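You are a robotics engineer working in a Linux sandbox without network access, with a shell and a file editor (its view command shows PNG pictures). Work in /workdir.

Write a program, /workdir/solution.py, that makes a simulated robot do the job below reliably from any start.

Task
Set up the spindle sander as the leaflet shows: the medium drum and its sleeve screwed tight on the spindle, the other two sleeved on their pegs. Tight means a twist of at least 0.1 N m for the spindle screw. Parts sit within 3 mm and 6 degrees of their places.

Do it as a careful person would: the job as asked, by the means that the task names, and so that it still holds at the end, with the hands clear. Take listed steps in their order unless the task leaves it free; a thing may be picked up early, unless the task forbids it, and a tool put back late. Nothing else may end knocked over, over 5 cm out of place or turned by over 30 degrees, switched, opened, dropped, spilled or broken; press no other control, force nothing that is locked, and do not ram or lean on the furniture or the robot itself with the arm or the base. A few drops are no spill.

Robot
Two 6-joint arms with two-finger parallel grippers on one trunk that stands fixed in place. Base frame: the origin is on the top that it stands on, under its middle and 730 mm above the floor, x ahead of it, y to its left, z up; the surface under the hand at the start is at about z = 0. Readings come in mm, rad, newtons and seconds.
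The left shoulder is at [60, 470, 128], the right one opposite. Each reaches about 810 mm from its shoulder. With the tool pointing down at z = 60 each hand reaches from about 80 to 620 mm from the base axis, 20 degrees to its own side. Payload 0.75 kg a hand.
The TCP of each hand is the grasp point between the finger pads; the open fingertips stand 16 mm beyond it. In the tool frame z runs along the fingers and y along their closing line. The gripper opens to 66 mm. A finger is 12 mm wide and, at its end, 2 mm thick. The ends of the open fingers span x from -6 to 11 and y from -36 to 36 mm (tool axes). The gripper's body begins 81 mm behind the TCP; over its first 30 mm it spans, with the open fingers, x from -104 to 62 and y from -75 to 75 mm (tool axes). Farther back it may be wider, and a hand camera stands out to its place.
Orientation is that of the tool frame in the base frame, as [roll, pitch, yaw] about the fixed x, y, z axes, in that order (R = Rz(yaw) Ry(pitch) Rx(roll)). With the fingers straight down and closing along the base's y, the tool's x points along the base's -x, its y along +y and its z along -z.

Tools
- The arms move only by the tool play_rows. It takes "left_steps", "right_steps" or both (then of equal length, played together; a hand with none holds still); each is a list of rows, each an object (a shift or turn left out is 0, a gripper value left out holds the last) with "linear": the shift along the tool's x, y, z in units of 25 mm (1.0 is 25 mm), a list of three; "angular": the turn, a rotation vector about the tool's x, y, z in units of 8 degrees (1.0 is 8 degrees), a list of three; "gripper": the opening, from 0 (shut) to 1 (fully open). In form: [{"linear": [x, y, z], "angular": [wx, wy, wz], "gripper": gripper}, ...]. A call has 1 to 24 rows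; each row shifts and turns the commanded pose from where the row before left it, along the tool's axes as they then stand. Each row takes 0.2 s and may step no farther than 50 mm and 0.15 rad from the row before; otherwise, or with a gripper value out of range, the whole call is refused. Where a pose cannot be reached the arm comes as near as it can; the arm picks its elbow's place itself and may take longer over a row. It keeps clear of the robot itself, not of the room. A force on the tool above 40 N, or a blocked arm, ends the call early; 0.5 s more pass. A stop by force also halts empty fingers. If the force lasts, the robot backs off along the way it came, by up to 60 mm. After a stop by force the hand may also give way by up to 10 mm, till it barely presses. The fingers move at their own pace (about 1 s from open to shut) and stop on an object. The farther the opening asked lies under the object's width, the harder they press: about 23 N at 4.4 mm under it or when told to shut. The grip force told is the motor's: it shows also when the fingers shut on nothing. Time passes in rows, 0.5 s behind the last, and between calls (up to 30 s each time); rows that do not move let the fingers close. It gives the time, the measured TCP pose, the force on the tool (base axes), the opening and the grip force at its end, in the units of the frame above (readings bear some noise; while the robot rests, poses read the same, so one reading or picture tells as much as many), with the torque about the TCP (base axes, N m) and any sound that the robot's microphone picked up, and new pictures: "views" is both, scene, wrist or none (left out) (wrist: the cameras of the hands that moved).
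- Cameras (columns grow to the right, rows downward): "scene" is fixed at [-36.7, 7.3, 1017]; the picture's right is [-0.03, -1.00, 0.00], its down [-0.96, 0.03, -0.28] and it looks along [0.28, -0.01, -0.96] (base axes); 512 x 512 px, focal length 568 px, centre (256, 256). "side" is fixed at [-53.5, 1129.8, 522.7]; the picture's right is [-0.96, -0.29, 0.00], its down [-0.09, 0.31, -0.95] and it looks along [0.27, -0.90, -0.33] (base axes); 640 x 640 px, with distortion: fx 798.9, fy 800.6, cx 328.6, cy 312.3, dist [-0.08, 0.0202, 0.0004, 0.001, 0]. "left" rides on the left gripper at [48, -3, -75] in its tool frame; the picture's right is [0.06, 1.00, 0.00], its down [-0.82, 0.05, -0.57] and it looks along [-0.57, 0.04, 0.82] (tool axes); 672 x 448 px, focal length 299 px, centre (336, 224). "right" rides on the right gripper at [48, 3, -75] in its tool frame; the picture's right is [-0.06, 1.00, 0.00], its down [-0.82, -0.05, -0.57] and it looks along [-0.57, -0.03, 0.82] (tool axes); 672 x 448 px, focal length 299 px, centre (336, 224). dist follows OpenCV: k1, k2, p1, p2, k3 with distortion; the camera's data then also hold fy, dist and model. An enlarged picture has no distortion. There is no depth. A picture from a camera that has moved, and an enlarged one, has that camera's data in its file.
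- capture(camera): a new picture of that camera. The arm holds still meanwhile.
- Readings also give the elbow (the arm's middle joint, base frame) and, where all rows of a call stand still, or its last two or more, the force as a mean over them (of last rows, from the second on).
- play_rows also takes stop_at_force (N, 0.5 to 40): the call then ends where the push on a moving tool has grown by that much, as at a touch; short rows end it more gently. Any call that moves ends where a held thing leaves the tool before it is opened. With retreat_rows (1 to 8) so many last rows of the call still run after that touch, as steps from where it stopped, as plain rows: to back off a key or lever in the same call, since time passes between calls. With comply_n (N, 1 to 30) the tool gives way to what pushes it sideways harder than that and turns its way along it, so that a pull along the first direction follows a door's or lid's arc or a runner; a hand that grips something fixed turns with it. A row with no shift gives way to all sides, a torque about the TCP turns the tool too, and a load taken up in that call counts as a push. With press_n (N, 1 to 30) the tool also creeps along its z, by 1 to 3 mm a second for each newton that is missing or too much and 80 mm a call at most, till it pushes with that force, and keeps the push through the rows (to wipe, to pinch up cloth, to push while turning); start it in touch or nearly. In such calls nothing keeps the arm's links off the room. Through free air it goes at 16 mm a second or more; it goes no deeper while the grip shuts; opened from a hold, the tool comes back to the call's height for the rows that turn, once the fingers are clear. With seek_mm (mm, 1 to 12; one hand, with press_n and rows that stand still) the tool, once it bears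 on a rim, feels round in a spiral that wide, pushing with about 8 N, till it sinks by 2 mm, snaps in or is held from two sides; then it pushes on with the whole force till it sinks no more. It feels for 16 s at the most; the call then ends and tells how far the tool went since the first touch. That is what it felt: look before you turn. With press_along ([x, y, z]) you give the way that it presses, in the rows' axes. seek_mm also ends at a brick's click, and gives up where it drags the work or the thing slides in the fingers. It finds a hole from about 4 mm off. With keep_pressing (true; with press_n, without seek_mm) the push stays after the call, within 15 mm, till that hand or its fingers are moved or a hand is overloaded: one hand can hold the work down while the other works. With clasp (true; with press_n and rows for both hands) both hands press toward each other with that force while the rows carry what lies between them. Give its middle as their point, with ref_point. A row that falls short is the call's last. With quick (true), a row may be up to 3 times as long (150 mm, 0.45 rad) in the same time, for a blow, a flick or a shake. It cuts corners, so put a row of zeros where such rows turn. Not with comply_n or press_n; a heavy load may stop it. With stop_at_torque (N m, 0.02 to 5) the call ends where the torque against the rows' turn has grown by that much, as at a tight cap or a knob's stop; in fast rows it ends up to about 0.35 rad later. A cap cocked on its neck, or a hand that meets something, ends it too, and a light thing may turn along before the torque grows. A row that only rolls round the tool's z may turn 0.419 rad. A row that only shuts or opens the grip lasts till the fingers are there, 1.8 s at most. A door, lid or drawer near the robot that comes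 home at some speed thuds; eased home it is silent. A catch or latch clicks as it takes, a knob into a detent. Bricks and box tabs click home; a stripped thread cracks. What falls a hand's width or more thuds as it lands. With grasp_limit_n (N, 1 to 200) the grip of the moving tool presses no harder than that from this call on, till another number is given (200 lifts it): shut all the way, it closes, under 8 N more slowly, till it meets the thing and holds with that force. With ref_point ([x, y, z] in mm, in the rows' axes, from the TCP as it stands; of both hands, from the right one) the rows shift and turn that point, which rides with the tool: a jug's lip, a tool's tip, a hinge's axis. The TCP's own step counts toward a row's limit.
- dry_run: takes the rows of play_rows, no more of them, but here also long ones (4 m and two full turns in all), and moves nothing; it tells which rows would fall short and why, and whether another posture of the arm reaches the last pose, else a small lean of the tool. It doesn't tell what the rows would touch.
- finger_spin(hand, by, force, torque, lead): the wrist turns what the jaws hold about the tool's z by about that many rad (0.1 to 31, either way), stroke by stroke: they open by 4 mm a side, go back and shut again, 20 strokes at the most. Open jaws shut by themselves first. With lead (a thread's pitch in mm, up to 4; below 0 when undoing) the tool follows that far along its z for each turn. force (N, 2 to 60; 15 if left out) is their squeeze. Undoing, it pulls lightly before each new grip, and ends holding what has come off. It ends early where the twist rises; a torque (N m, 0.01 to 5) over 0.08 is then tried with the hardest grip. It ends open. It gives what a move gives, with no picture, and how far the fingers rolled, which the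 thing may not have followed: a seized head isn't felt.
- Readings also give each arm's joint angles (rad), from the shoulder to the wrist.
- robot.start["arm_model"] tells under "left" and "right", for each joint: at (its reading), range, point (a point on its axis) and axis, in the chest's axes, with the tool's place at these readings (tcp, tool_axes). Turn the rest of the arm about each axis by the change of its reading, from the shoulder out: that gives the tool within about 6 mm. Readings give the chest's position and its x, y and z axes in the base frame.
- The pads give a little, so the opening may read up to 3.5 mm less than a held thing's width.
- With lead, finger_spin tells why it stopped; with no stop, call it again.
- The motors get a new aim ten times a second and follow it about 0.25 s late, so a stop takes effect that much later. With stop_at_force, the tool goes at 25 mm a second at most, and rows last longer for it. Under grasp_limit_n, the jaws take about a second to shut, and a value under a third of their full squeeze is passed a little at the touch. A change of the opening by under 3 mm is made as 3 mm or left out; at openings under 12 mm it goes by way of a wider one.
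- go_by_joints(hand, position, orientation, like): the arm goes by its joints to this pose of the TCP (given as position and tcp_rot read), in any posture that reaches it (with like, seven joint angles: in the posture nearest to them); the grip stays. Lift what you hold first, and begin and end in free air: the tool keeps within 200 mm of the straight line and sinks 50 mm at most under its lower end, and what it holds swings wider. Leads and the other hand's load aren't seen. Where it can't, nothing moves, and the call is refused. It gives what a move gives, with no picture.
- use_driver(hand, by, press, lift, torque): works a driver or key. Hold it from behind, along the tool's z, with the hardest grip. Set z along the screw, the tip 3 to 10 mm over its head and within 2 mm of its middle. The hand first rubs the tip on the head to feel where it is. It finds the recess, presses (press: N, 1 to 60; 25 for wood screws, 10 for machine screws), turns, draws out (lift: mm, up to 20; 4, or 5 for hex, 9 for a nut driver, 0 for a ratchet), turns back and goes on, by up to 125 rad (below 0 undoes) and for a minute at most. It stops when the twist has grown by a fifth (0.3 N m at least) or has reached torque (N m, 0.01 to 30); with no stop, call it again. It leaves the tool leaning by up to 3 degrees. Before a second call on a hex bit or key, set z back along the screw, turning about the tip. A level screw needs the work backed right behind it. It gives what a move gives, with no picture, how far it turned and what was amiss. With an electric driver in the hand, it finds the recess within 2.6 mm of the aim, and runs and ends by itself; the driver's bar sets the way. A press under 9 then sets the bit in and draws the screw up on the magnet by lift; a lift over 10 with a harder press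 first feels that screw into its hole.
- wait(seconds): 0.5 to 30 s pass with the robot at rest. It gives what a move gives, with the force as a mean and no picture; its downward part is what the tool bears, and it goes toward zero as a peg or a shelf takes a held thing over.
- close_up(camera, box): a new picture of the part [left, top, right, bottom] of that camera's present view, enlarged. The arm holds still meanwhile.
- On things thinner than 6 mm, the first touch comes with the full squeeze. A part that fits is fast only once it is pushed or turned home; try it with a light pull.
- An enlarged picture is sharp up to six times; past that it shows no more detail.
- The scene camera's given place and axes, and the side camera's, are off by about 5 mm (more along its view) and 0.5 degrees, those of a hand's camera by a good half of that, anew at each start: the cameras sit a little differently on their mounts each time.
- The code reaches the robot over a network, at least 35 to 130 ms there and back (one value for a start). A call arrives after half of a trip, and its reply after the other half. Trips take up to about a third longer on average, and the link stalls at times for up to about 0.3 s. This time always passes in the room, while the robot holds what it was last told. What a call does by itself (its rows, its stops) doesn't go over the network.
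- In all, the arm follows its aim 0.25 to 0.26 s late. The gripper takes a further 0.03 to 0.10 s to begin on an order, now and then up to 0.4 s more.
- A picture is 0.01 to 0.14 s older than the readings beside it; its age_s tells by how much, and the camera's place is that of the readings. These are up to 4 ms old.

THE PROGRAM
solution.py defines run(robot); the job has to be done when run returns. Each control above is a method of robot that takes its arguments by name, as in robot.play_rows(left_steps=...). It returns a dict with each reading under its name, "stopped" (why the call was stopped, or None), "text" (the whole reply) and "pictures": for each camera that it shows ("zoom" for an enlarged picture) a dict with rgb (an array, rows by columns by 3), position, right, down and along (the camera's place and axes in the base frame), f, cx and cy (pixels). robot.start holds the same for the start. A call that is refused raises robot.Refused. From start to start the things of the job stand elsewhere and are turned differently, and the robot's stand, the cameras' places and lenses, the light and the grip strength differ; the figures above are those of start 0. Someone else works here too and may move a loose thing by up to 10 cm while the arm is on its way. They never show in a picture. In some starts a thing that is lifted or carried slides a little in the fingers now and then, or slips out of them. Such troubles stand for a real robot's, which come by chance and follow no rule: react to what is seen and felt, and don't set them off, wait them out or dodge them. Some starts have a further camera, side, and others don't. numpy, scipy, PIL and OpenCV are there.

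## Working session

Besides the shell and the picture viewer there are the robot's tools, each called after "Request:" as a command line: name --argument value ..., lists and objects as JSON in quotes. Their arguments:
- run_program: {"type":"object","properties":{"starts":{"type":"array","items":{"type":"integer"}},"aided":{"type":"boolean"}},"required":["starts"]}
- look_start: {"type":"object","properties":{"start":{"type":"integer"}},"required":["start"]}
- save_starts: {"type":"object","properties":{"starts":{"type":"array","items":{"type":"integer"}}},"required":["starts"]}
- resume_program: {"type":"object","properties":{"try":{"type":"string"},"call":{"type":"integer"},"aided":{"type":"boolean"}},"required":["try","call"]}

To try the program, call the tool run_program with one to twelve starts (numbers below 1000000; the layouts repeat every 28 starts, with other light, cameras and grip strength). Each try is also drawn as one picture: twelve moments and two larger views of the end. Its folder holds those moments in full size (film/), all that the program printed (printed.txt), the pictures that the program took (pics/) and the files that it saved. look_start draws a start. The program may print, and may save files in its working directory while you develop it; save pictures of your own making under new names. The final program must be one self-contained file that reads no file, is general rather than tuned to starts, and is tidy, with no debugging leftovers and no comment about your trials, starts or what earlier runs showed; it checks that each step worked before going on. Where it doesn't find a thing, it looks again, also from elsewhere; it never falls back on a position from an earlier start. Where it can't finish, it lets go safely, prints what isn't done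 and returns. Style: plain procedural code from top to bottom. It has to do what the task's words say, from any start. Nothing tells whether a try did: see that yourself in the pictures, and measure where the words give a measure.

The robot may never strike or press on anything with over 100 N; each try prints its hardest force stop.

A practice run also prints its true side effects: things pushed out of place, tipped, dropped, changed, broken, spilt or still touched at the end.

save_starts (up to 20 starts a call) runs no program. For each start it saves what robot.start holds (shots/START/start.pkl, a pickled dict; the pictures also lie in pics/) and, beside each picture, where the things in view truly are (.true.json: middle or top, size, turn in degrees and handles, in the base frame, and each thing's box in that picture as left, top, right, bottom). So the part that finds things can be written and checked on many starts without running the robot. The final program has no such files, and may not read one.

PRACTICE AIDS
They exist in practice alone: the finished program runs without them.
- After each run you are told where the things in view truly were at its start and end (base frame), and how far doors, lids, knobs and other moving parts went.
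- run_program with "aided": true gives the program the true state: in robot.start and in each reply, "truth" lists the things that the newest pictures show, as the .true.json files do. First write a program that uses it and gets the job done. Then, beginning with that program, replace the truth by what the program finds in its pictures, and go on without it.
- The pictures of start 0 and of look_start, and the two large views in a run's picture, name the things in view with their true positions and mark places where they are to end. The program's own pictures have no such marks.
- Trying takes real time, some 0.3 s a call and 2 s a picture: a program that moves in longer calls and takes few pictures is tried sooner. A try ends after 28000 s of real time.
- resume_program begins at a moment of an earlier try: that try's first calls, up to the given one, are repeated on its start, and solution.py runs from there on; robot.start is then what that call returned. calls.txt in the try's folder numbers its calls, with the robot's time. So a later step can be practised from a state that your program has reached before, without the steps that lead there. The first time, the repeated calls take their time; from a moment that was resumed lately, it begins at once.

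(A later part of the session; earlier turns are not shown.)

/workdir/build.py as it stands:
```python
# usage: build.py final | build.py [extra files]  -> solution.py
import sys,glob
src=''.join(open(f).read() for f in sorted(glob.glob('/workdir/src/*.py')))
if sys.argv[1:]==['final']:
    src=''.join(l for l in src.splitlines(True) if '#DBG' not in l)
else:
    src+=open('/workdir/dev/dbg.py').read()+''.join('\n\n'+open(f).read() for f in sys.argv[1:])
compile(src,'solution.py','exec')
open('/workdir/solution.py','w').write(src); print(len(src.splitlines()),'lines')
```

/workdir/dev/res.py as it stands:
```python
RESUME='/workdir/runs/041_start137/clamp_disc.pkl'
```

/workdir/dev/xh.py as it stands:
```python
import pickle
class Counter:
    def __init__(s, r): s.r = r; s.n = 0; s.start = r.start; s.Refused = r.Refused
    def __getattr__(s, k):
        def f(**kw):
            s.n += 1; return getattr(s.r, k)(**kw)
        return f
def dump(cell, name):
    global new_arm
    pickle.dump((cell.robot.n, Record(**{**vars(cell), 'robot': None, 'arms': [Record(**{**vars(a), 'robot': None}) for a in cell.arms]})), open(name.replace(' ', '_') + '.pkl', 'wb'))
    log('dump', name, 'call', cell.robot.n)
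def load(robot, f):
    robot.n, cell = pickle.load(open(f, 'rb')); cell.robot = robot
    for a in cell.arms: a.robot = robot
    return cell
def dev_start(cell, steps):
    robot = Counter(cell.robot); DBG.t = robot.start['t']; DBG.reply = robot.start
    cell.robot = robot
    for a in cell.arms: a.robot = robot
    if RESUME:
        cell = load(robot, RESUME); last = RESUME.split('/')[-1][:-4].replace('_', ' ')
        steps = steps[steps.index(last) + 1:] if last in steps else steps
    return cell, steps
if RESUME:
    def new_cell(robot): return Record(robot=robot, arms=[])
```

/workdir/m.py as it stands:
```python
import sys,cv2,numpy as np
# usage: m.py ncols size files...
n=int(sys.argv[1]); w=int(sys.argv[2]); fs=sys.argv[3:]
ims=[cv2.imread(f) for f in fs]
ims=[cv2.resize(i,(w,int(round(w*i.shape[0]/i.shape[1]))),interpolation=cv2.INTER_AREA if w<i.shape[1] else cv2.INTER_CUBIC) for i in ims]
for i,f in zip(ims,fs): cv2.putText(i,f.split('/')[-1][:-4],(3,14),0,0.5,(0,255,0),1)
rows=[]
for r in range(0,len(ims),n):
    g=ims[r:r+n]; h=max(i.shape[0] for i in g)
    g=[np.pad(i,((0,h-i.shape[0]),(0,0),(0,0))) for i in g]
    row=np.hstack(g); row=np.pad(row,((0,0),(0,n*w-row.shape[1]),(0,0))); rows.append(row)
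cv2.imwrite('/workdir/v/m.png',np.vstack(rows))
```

```bash
cd /workdir && cat src/g_survey.py
```

```text
# ---------------------------------------------------------------- mapping the bench with the scene camera

def bench_picture(robot, whole):
    """The work area in one sharp picture, joined from enlarged tiles of the scene camera's view."""
    side, back = len(whole.free), invert(whole.view)
    area = project(whole, carry(back, corners_of(slab(frame(origin=BENCH_MIDDLE), WORK_HALF, 0, 90))))
    low, high = np.clip(area.min(0), 0, side), np.clip(area.max(0), 0, side)
    counts = np.ceil((high - low) / (TILE * whole.f / carry(back, BENCH_MIDDLE)[2]) - 0.2).astype(int)
    step = int(min(np.ceil(((high - low) / counts).max()), side // counts.max()))
    origin = np.clip(np.round((low + high - step * counts) / 2), 0, side - step * counts).astype(int)
    hull, tiles = cv2.convexHull(area.astype(np.float32)), {}
    for column, row in np.ndindex(*counts):
        corner = origin + step * np.array([column, row])
        if cv2.pointPolygonTest(hull, (corner + step / 2).tolist(), True) > -0.4 * step:
            reply = robot.close_up(camera='scene', box=np.r_[corner, corner + step].tolist())
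            tiles[column, row] = reply['pictures']['zoom']
    (column, row), first = next(iter(tiles.items()))
    size = len(first['rgb'])
    rgb, taken = np.zeros((counts[1] * size, counts[0] * size, 3), np.uint8), np.zeros(counts[::-1], bool)
    for (i, j), tile in tiles.items():
        rgb[j * size:(j + 1) * size, i * size:(i + 1) * size], taken[j, i] = tile['rgb'], True
    pic = as_picture(dict(first, rgb=rgb, cx=first['cx'] + column * size, cy=first['cy'] + row * size))
    pic.free &= cv2.erode(np.kron(taken, np.ones((size, size), np.uint8)), np.ones((9, 9), np.uint8)) > 0
    return pic


def from_above(pic, middle, half, grain):
    """A picture as taken from the same place looking straight down: half mm round a point, grain mm a pixel."""
    eye, axes = pic.view[:3, 3], np.array([[0, -1, 0], [-1, 0, 0], [0, 0, -1.0]])
    size = (2 * np.broadcast_to(half, 2)[::-1] / grain).astype(int)
    f, centre = (eye[2] - middle[2]) / grain, (size - 1) / 2 - ((middle - eye) @ axes)[:2] / grain
    rays = np.dstack([(np.stack(np.meshgrid(*map(np.arange, size)), -1) - centre) / f, np.ones(size[::-1])])
    pixels = np.clip(project(pic, rays @ axes.T @ pic.view[:3, :3]), -9, 9999).astype(np.float32)
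    coarser = grain * pic.f / np.linalg.norm(middle - eye)
    image = sample(cv2.GaussianBlur(pic.image, (0, 0), 0.45 * coarser) if coarser > 1.6 else pic.image, pixels)
    free = cv2.remap(pic.free.view(np.uint8), pixels, None, cv2.INTER_NEAREST)
    free = cv2.erode(free, np.ones((5, 5)), borderValue=0) > 0
    return Record(image=image, f=f, centre=centre, view=frame(axes, eye), free=free, held=None, maps=None)


def silhouette(pic, points):
    """Which pixels the hull of these points covers."""
    mask = np.zeros(pic.free.shape, np.uint8)
    pixels = np.clip(project(pic, carry(invert(pic.view), points)), -9999, 9999)
    return cv2.fillConvexPoly(mask, cv2.convexHull(pixels.round().astype(np.int32)), 1) > 0


def within(pic, points):
    """A picture in which only what lies in front of the hull of these points counts."""
    return Record(**{**vars(pic), 'free': pic.free & silhouette(pic, points), 'maps': None})


def corners_of(solid, margin=0):
    """Points whose hull is a box or cylinder, grown by a margin."""
    pose, half, is_round = solid
    plan = circle_edges([0, 0, 0], 1, 20)[:, :2] if is_round else [(-1, -1), (-1, 1), (1, -1), (1, 1)]
    return carry(pose, np.array([(x, y, z) for x, y in plan for z in (-1, 1)]) * (half + margin))


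def tints(pic, grain):
    """Brightness, redness and yellowness of each pixel against its surroundings, as logarithms."""
    logs = np.log(pic.image + 3) @ TINT
    weight = pic.free.astype(np.float32)
    for _ in range(2):
        around = [cv2.blur(cv2.blur(layer, (int(90 / grain),) * 2), (int(90 / grain),) * 2)
                  for layer in (logs * weight[..., None], weight)]
        found = logs - around[0] / (around[1][..., None] + 1e-4)
        weight = pic.free / (1 + np.square(found / np.float32([0.3, 0.1, 0.1])).sum(2) ** 2)
    return found


def peaks(pic, strength, spread, count):
    """Directions from the camera to the clearest blobs of a map that are some pixels wide."""
    smooth = cv2.GaussianBlur(strength * pic.free, (0, 0), spread)
    smooth -= cv2.blur(smooth, (2 * int(3 * spread) + 1,) * 2)
    tops = (smooth == cv2.dilate(smooth, np.ones((2 * int(spread) + 3,) * 2))) & (smooth > 0.1 * smooth.max())
    pixels = np.argwhere(tops)[np.argsort(-smooth[tops])[:count], ::-1]
    return np.c_[(pixels - pic.centre) / pic.f, np.ones(len(pixels))] @ pic.view[:3, :3].T


def at_level(pic, ray, level):
    return pic.view[:3, 3] + ray * (level - pic.view[2, 3]) / ray[2]


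def match(pic, guesses, outline, reach, doubt):
    """The pose in the base frame that fits best, starting from the guesses, and its share of the outline."""
    pose = slide_outline(pic, [invert(pic.view) @ guess for guess in guesses], outline, reach)
    pose, share, _ = fit_outline(pic, pose, outline, doubt)
    return pic.view @ pose, share


def spot_sander(cell, pic):
    """The sander's pose, searched all over a picture, or None."""
    def outline(eye):
        return sander_edges(eye, cell.fitted)

    top, square = from_above(pic, BENCH_MIDDLE + SANDER_LEVEL * UP, WORK_HALF, 4), rectangle_edges(0, [82.5, 82.5], 8)
    found = [(None, 0.55)]
    for x, y in np.ndindex(2, 5):
        guesses = [invert(top.view) @ frame(about_z(a * DEG), (230 + 200 * x, 200 * y - 400, SANDER_LEVEL))
                   for a in range(0, 90, 5)]
        place = (top.view @ slide_outline(top, guesses, lambda eye: square, 28))[:3, 3]
        guesses = [frame(about_z(a * DEG), place) for a in range(0, 360, 4)]
        found.append(match(from_above(pic, place, 230, 1.6), guesses, outline, 8, [9, 9, 12, 0.04, 0.04, 0.05]))
    pose = max(found, key=lambda choice: choice[1])[0]
    log('sander', np.sort([s for _, s in found])[::-1][:3])  #DBG
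    if pose is None:
        return None
    pose = match(from_above(pic, pose[:3, 3], 230, 0.7), [pose], outline, 2, [4, 4, 10, 0.04, 0.04, 0.02])[0]
    return frame(pose[:3, :3], at_level(pic, pose[:3, 3] - pic.view[:3, 3], SANDER_LEVEL))


def spot_board(cell, pic):
    """The poses of the board and of the leaflet behind it. The leaflet's is None if it does not show."""
    top = from_above(pic, BENCH_MIDDLE + BOARD_TOP * UP, np.add(WORK_HALF, 60), 2)
    mask_solids(top, sander_solids(cell))
    guesses = [frame(about_z(a * DEG), BENCH_MIDDLE + BOARD_TOP * UP) for a in np.arange(-12, 12.1, 0.75)]
    board, share = match(top, guesses, board_edges, 80, [9, 9, 9, 0.006, 0.006, 0.02])
    log('board', round(share, 2))  #DBG
    if share < 0.45:
        return None, None
    middle = at_level(pic, board[:3, 3] - pic.view[:3, 3], BOARD_TOP)
    board = frame(about_z(np.arctan2(board[1, 0], board[0, 0])), middle)
    guesses = [board @ frame(about_z(a * DEG), (LEAFLET_FOOT, y, -BOARD_TOP))
               for a in range(-10, 11) for y in range(-240, 241, 40)]
    leaflet, share = match(top, guesses, leaflet_edges, 16, [9, 9, 4, 0.006, 0.02, 0.02])
    log('leaflet', round(share, 2))  #DBG
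    return board, leaflet if share > 0.5 else None


def mask_solids(pic, solids, margin=3):
    for solid in solids:
        corners = corners_of(solid, margin)
        pic.free &= ~silhouette(pic, np.minimum(corners, [np.inf, np.inf, min(pic.view[2, 3] - 20, 280)]))


def floor_under(cell, name, place):
    """The level of what a part would rest on at a place, and the headings in which the board's edge falls off there."""
    local = carry(invert(cell.board), place)[:2]
    if name in STANDS and name != 'screw' and np.linalg.norm(local - STANDS[name][:2]) < 20:
        return BOARD_TOP + STANDS[name][2], []
    outward = [cell.board[:2, axis] * np.sign(local[axis])
               for axis in np.flatnonzero(np.abs(np.abs(local) - BOARD_HALF) < PARTS[name].r)]
    return BOARD_TOP * (np.abs(local) < BOARD_HALF).all(), [np.arctan2(y, x) for x, y in outward]


def resting(name, place, floor, heading=0.0, tilt=0.0):
    """A part's pose with its middle over a place, its axis tilted toward a heading, touching the floor."""
    axes = about_z(heading) @ about_y(tilt)
    pose = frame(axes, place - axes[:, 2] * THINGS[name].h / 2)
    return shifted(pose, (floor - foot_level(name, pose)) * UP)


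def stances(pic, name, ray, floor, slopes=()):
    """The ways in which a part could rest on a line of sight, in groups of like ones, each with how usual it is.

    slopes are the headings toward which it may lean off the board's edge.
    """
    if name == 'screw':
        groups = [(1, [(floor, h, SCREW_TILT) for h in HEADINGS]), (0.7, [(floor, 0, 0)]), (0.7, [(floor, 0, np.pi)])]
    elif PARTS[name].h > 30:
        groups = [(1, [(floor, 0, 0)]), (1, [(floor, h * DEG, np.pi / 2) for h in range(0, 180, 10)]),
                  (0.7, [(floor, h, tilt * DEG) for h in HEADINGS[::3] for tilt in (6, 13)])]
    else:
        groups = [(1, [(floor, 0, 0)]), *((1, [(0, h, tilt * DEG) for tilt in (20, 30, 40, 50)]) for h in slopes),
                  (0.7, [(floor, h, tilt * DEG) for h in HEADINGS[::2] for tilt in (12, 25, 40, 60)])]
    groups = [(usual, [resting(name, np.zeros(3), *stance) for stance in group]) for usual, group in groups]
    return [(usual, [shifted(pose, at_level(pic, ray, middle_of(name, pose)[2]) * [1, 1, 0]) for pose in group])
            for usual, group in groups]


def likeness_of(colour, tint):
    usual, spread = np.float32(COLOURS[colour])
    return np.exp(-0.5 * np.square((tint - usual) / spread).sum(2))


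def body_of(pic, name, pose, margin=0):
    """Which pixels a part covers when it is grown by a margin."""
    part = PARTS[name]
    screw = [(SHANK_RADIUS, 0, SHANK_LENGTH), (part.r, SHANK_LENGTH, part.h)]
    return np.any([silhouette(pic, corners_of(cylinder(pose, *piece), margin))
                   for piece in (screw if name == 'screw' else [(part.r, 0, part.h)])], 0)


def colour_fit(pic, likeness, name, pose):
    """How much of its colour there is on a part's outline, and how much just outside it."""
    part = PARTS[name]
    inner, whole, outer = (body_of(pic, name, pose, margin) for margin in (0, 1.5, 6))
    inner &= ~np.all([silhouette(pic, corners_of(cylinder(pose, part.bore, z, z))) for z in (0, part.h)], 0)
    return [likeness[area & pic.free].sum() / (area.sum() + 1) for area in (inner, outer & ~whole)]


def slide_body(pic, name, guesses, reach):
    """Slides each guess over a view from above by up to reach pixels.

    Returns the pose at which colour best tells the part's body from its surroundings, and how well from 0 to 1.
    """
    logs, (first, second) = np.log(pic.image + 3), np.triu_indices(4)
    logs = np.dstack([np.ones_like(logs[..., 0]), logs - logs.mean((0, 1))])
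    layers = np.moveaxis(logs[..., first] * logs[..., second] * pic.free[..., None], 2, 0).copy()
    best = guesses[0], 0.0
    for pose in guesses:
        body, around = (np.float32(body_of(pic, name, pose, margin)[reach:-reach, reach:-reach]) for margin in (0, 5))
        inside, sums = (np.dstack([cv2.matchTemplate(layer, area, cv2.TM_CCORR) for layer in group]).astype(float)
                        for area, group in ((body, layers[:4]), (around, layers)))
        moments = np.zeros((*inside.shape, 4))
        moments[..., first, second] = moments[..., second, first] = sums
        weights = np.linalg.solve(moments + np.diag([1, *[COLOUR_NOISE ** 2 * around.sum()] * 3]), inside[..., None])
        explained = (inside * weights[..., 0]).sum(2) - inside[..., 0] ** 2 / (sums[..., 0] + 1)
        share = explained / (body.sum() * (1 - body.sum() / around.sum()) + 1) * sums[..., 0] / around.sum()
        if share.max() > best[1]:
            shift = np.subtract(np.unravel_index(share.argmax(), share.shape), reach)[::-1]
            grain = (pic.view[2, 3] - middle_of(name, pose)[2]) / pic.f
            best = shifted(pose, pic.view[:3, :2] @ shift * grain), share.max()
    return best


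def match_stances(pic, name, groups, hiding, by_body):
    """For each group of stances how well it fits and the best pose, told by the part's body or by its outline.

    The hiding solids are left out of the picture.
    """
    part, middle, found = PARTS[name], middle_of(name, groups[0][1][0]), []
    size = (30, 0.8 if by_body else 0.35) if name == 'screw' else (part.h / 2 + part.r + 40, 0.6)
    near = from_above(pic, middle, *size)
    mask_solids(near, hiding)
    for usual, guesses in groups:
        if by_body:
            pose, share = slide_body(near, name, guesses, 12)
            found.append((usual * (share - 0.2) / 0.6, pose))
            continue
        doubt = UPRIGHT_DOUBT if len(guesses) == 1 else LYING_DOUBT if usual == 1 else LEANING_DOUBT
        pose, share = match(near, guesses, lambda eye: part_edges(name, eye), 36 if part.h > 30 else 24, doubt)
        body = body_of(near, name, pose)
        found.append((usual * share * min(1.5 * (body & near.free).sum() / (body.sum() + 1), 1), pose))
    return found


def spot_on_bench(cell, pic, names):
    """Poses in which the named parts may lie on the bench or the board, as (score, name, pose)."""
    top = from_above(pic, BENCH_MIDDLE + 30 * UP, np.add(WORK_HALF, 90), 1.2)
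    hiding = sander_solids(cell) + fixed_solids(cell)
    hiding.append(cylinder(cell.board @ frame(origin=(*STANDS['screw'][:2], 0)), STAND_RADIUS, 0, STANDS['screw'][2]))
    mask_solids(top, hiding)
    bench = frame(origin=BENCH_MIDDLE + cell.board[:3, 3] * [0, 1, 0])
    top = within(top, corners_of(slab(bench, BENCH_HALF, 0, 0)))
    tint, found = tints(top, 1.2), []
    for name in names:
        likeness = likeness_of(PARTS[name].colour, tint)
        for ray in peaks(top, likeness, 0.6 * PARTS[name].r + 1, 26 if name == 'screw' else 6):
            groups = stances(top, name, ray, *floor_under(cell, name, at_level(top, ray, BOARD_TOP + 5)))
            for share, pose in match_stances(pic, name, groups, hiding, name == 'screw'):
                inner, outer = colour_fit(top, likeness, name, pose)
                found.append((share * max(inner - outer, 0) ** 0.5, name, pose))
    DBG.top = top  #DBG
    return found


def spot_on_sander(cell, pic, name):
    """Poses in which a part may have fallen onto the sander's table, plate or posts, as (score, name, pose)."""
    part, pic = PARTS[name], Record(**{**vars(pic), 'view': invert(cell.sander) @ pic.view})
    table, plate, *posts = sander_solids(Record(sander=np.eye(4), fitted=cell.fitted))
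    top = from_above(pic, np.array([45.0, 0, 0]), (190, 130), 0.8)
    table_top = corners_of(slab(np.eye(4), np.subtract(TABLE_HALF, 2.5), 0, 0))
    bare, around = within(top, table_top), within(top, np.vstack([corners_of(table, 10), corners_of(plate, 10)]))
    mask_solids(bare, [*posts, cylinder(np.eye(4), HOLE_RADIUS, 0, 0)])
    mask_solids(around, [*posts, table] if part.colour == 'steel' else posts)
    if not bare.free.any():
        return []
    logs = np.log(top.image + 3) @ TINT
    tint = logs - np.median(logs[bare.free], axis=0) + np.float32(COLOURS['steel'][0])
    tint[..., 0] = np.clip(tint[..., 0] + 0.4, -1, 0.4)
    likeness, found = likeness_of(part.colour, tint), []
    places = [(ray, 0, posts) if (np.abs(at_level(top, ray, 4)[:2]) < np.add(TABLE_HALF, 3)).all() else
              (ray, PLATE_TOP, [*posts, table]) for ray in peaks(around, likeness, part.r, 6)]
    places += [(np.r_[part.seat[:2], part.entry - drop + part.h / 2] - pic.view[:3, 3], part.entry - drop, [])
               for drop in (0, 10, 20) if drop < part.r]
    for ray, floor, hiding in places:
        for share, pose in match_stances(pic, name, stances(top, name, ray, floor), hiding, name == 'screw'):
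            inner, outer = colour_fit(top, likeness, name, pose)
            found.append((share * max(inner * (inner - outer), 0) ** 0.5, pose))
            DBG.more[id(pose)] = share, inner, outer  #DBG
    for ray in peaks(bare, edge_maps(bare).max(0)[1:-1, 1:-1], part.r, 5):
        matches = match_stances(within(pic, table_top), name, stances(top, name, ray, 0), posts, False)
        found += [(share - 0.2, pose) for share, pose in matches]
    DBG.info = [DBG.more.get(id(p), (s, 0, 0)) for s, p in found]; DBG.more.clear()  #DBG
    return [(score, name, cell.sander @ pose) for score, pose in found]


def covers(name, pose, point):
    """Whether a point lies within a part or just beyond its ends."""
    x, y, z = carry(invert(pose), point)
    return np.hypot(x, y) < PARTS[name].r and -10 < z < PARTS[name].h + 10


def spot_parts(cell, pic, names, least=0.18, sought=None):
    """The poses of those of the named parts that a picture shows with at least that score.

    The sought part is looked for on top of the sander as well.
    """
    choices = spot_on_bench(cell, pic, names) + (spot_on_sander(cell, pic, sought) if sought else [])
    choices = [(score * 0.6 ** sum(np.linalg.norm(middle_of(name, pose) - place) < 20 for place in cell.misses[name]),
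                name, pose) for score, name, pose in choices]
    DBG.choices = choices  #DBG
    found = {}
    for score, name, pose in sorted(choices, key=lambda choice: -choice[0]):
        taken = any(covers(other, known, middle_of(name, pose)) for other, known in found.items())
        if score > least and name not in found and not taken:
            found[name] = pose
    return found


def spot_driver(cell, pic):
    """The pose in which the driver lies on the bench or the sander or, if it does not, its pose in its block."""
    top, middle = from_above(pic, BENCH_MIDDLE + 30 * UP, np.add(WORK_HALF, 90), 1.2), DRIVER.grip * UP
    found = [(cell.stand @ frame(origin=middle), 0.55)]
    for ray in peaks(top, likeness_of('blue', tints(top, 1.2)), 16, 4):
        place = at_level(top, ray, SANDER_LEVEL + DRIVER.r)
        if (np.abs(carry(invert(cell.sander), place)[:2]) > TABLE_HALF).any():
            on_board = (np.abs(carry(invert(cell.board), at_level(top, ray, 30))[:2]) < BOARD_HALF).all()
            place = at_level(top, ray, DRIVER.r + BOARD_TOP * on_board)
        guesses = [frame(about_z(heading * DEG) @ about_y(-np.pi / 2), place) for heading in range(0, 360, 4)]
        near = from_above(pic, place, 240, 1.0)
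        found.append(match(near, guesses, handle_outline(0, False), 30, [3, 9, 9, 0.05, 0.1, 0.02]))
    log('driver', np.round([s for _, s in found], 2), *[p[:3, 3].round() for p, _ in found])  #DBG
    return max(found, key=lambda choice: choice[1])[0] @ frame(origin=-middle)


def loose_names(cell):
    return [name for name in PARTS if name not in cell.fitted and all(arm.held != name for arm in cell.arms)]


def survey(cell, sought=None):
    """Parks the arms and maps the bench anew. Returns whether the sander and the board are known."""
    for arm in cell.arms:
        park(cell, arm)
    pic = bench_picture(cell.robot, cell.camera)
    savepic(pic, 'bench%d.pkl' % DBG.t)  #DBG
    pic.view = shifted(pic.view, cell.scene_shift)
    for arm in cell.arms:
        pic.free &= ~silhouette(pic, carry(tool_now(arm), 1.15 * hand_shape(FULL_OPENING)[:, :3]))
    sander, marks = spot_sander(cell, pic), [[0, 0, 0], [PLATE_END, 0, 0]]
    if sander is not None and (not cell.mapped or np.abs(carry(sander - cell.sander, marks)[:, :2]).max() > 10):
        log('sander at', sander[:3, 3], sander[:2, 2] / DEG)  #DBG
        cell.sander = sander
        if not cell.mapped:
            board, cell.leaflet = spot_board(cell, pic)
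            if board is None:
                return False
            cell.board, cell.stand, cell.driver, cell.mapped = board, stand_on(board), stand_on(board), True
        cell.sander = shifted(sander, -sander_gap(cell.board, sander) * UP)
    if sought == 'driver':
        cell.driver, sought = spot_driver(cell, pic), None
    if cell.mapped:
        cell.parts = spot_parts(cell, pic, loose_names(cell), sought=sought)
        if sought: log('  scores', sought, *[np.r_[c[0] * 100, middle_of(sought, c[2]), c[2][2, 2] * 100].round() for c in sorted([c for c in DBG.choices if c[1] == sought], key=lambda c: -c[0])[:3]])  #DBG
        log('survey', DBG.t, *['%s %s' % (n, np.r_[middle_of(n, p), p[2, 2] * 100].round()) for n, p in cell.parts.items()])  #DBG
    return cell.mapped
```

```bash
cd /workdir && python3 m.py 3 520 runs/047_start153/d096_post.jpg runs/047_start153/d097_search.jpg runs/047_start153/d113_search.jpg runs/047_start154/d091_part.jpg runs/047_start154/d093_part.jpg runs/047_start154/d099_search.jpg
```

```text
(no output)
```

View /workdir/v/m.png

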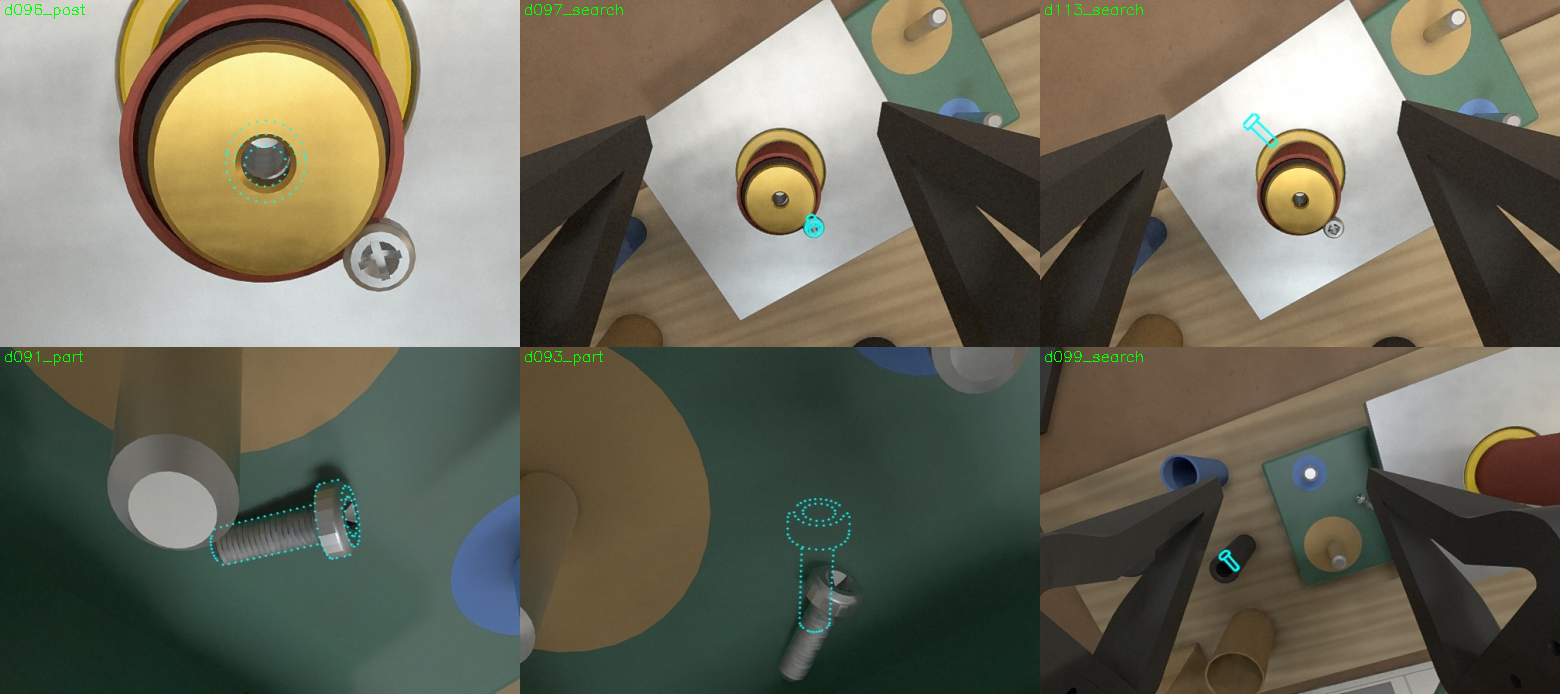

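```bash
cd /workdir && echo "RESUME=None" > dev/res.py && python3 build.py dev/res.py dev/xh.py && grep -c DROP solution.py; du -sh runs; df -h /workdir | tail -1
```

```text
2400 lines
0
18G	runs
/dev/vda        252G   20G   62G  24% /
```

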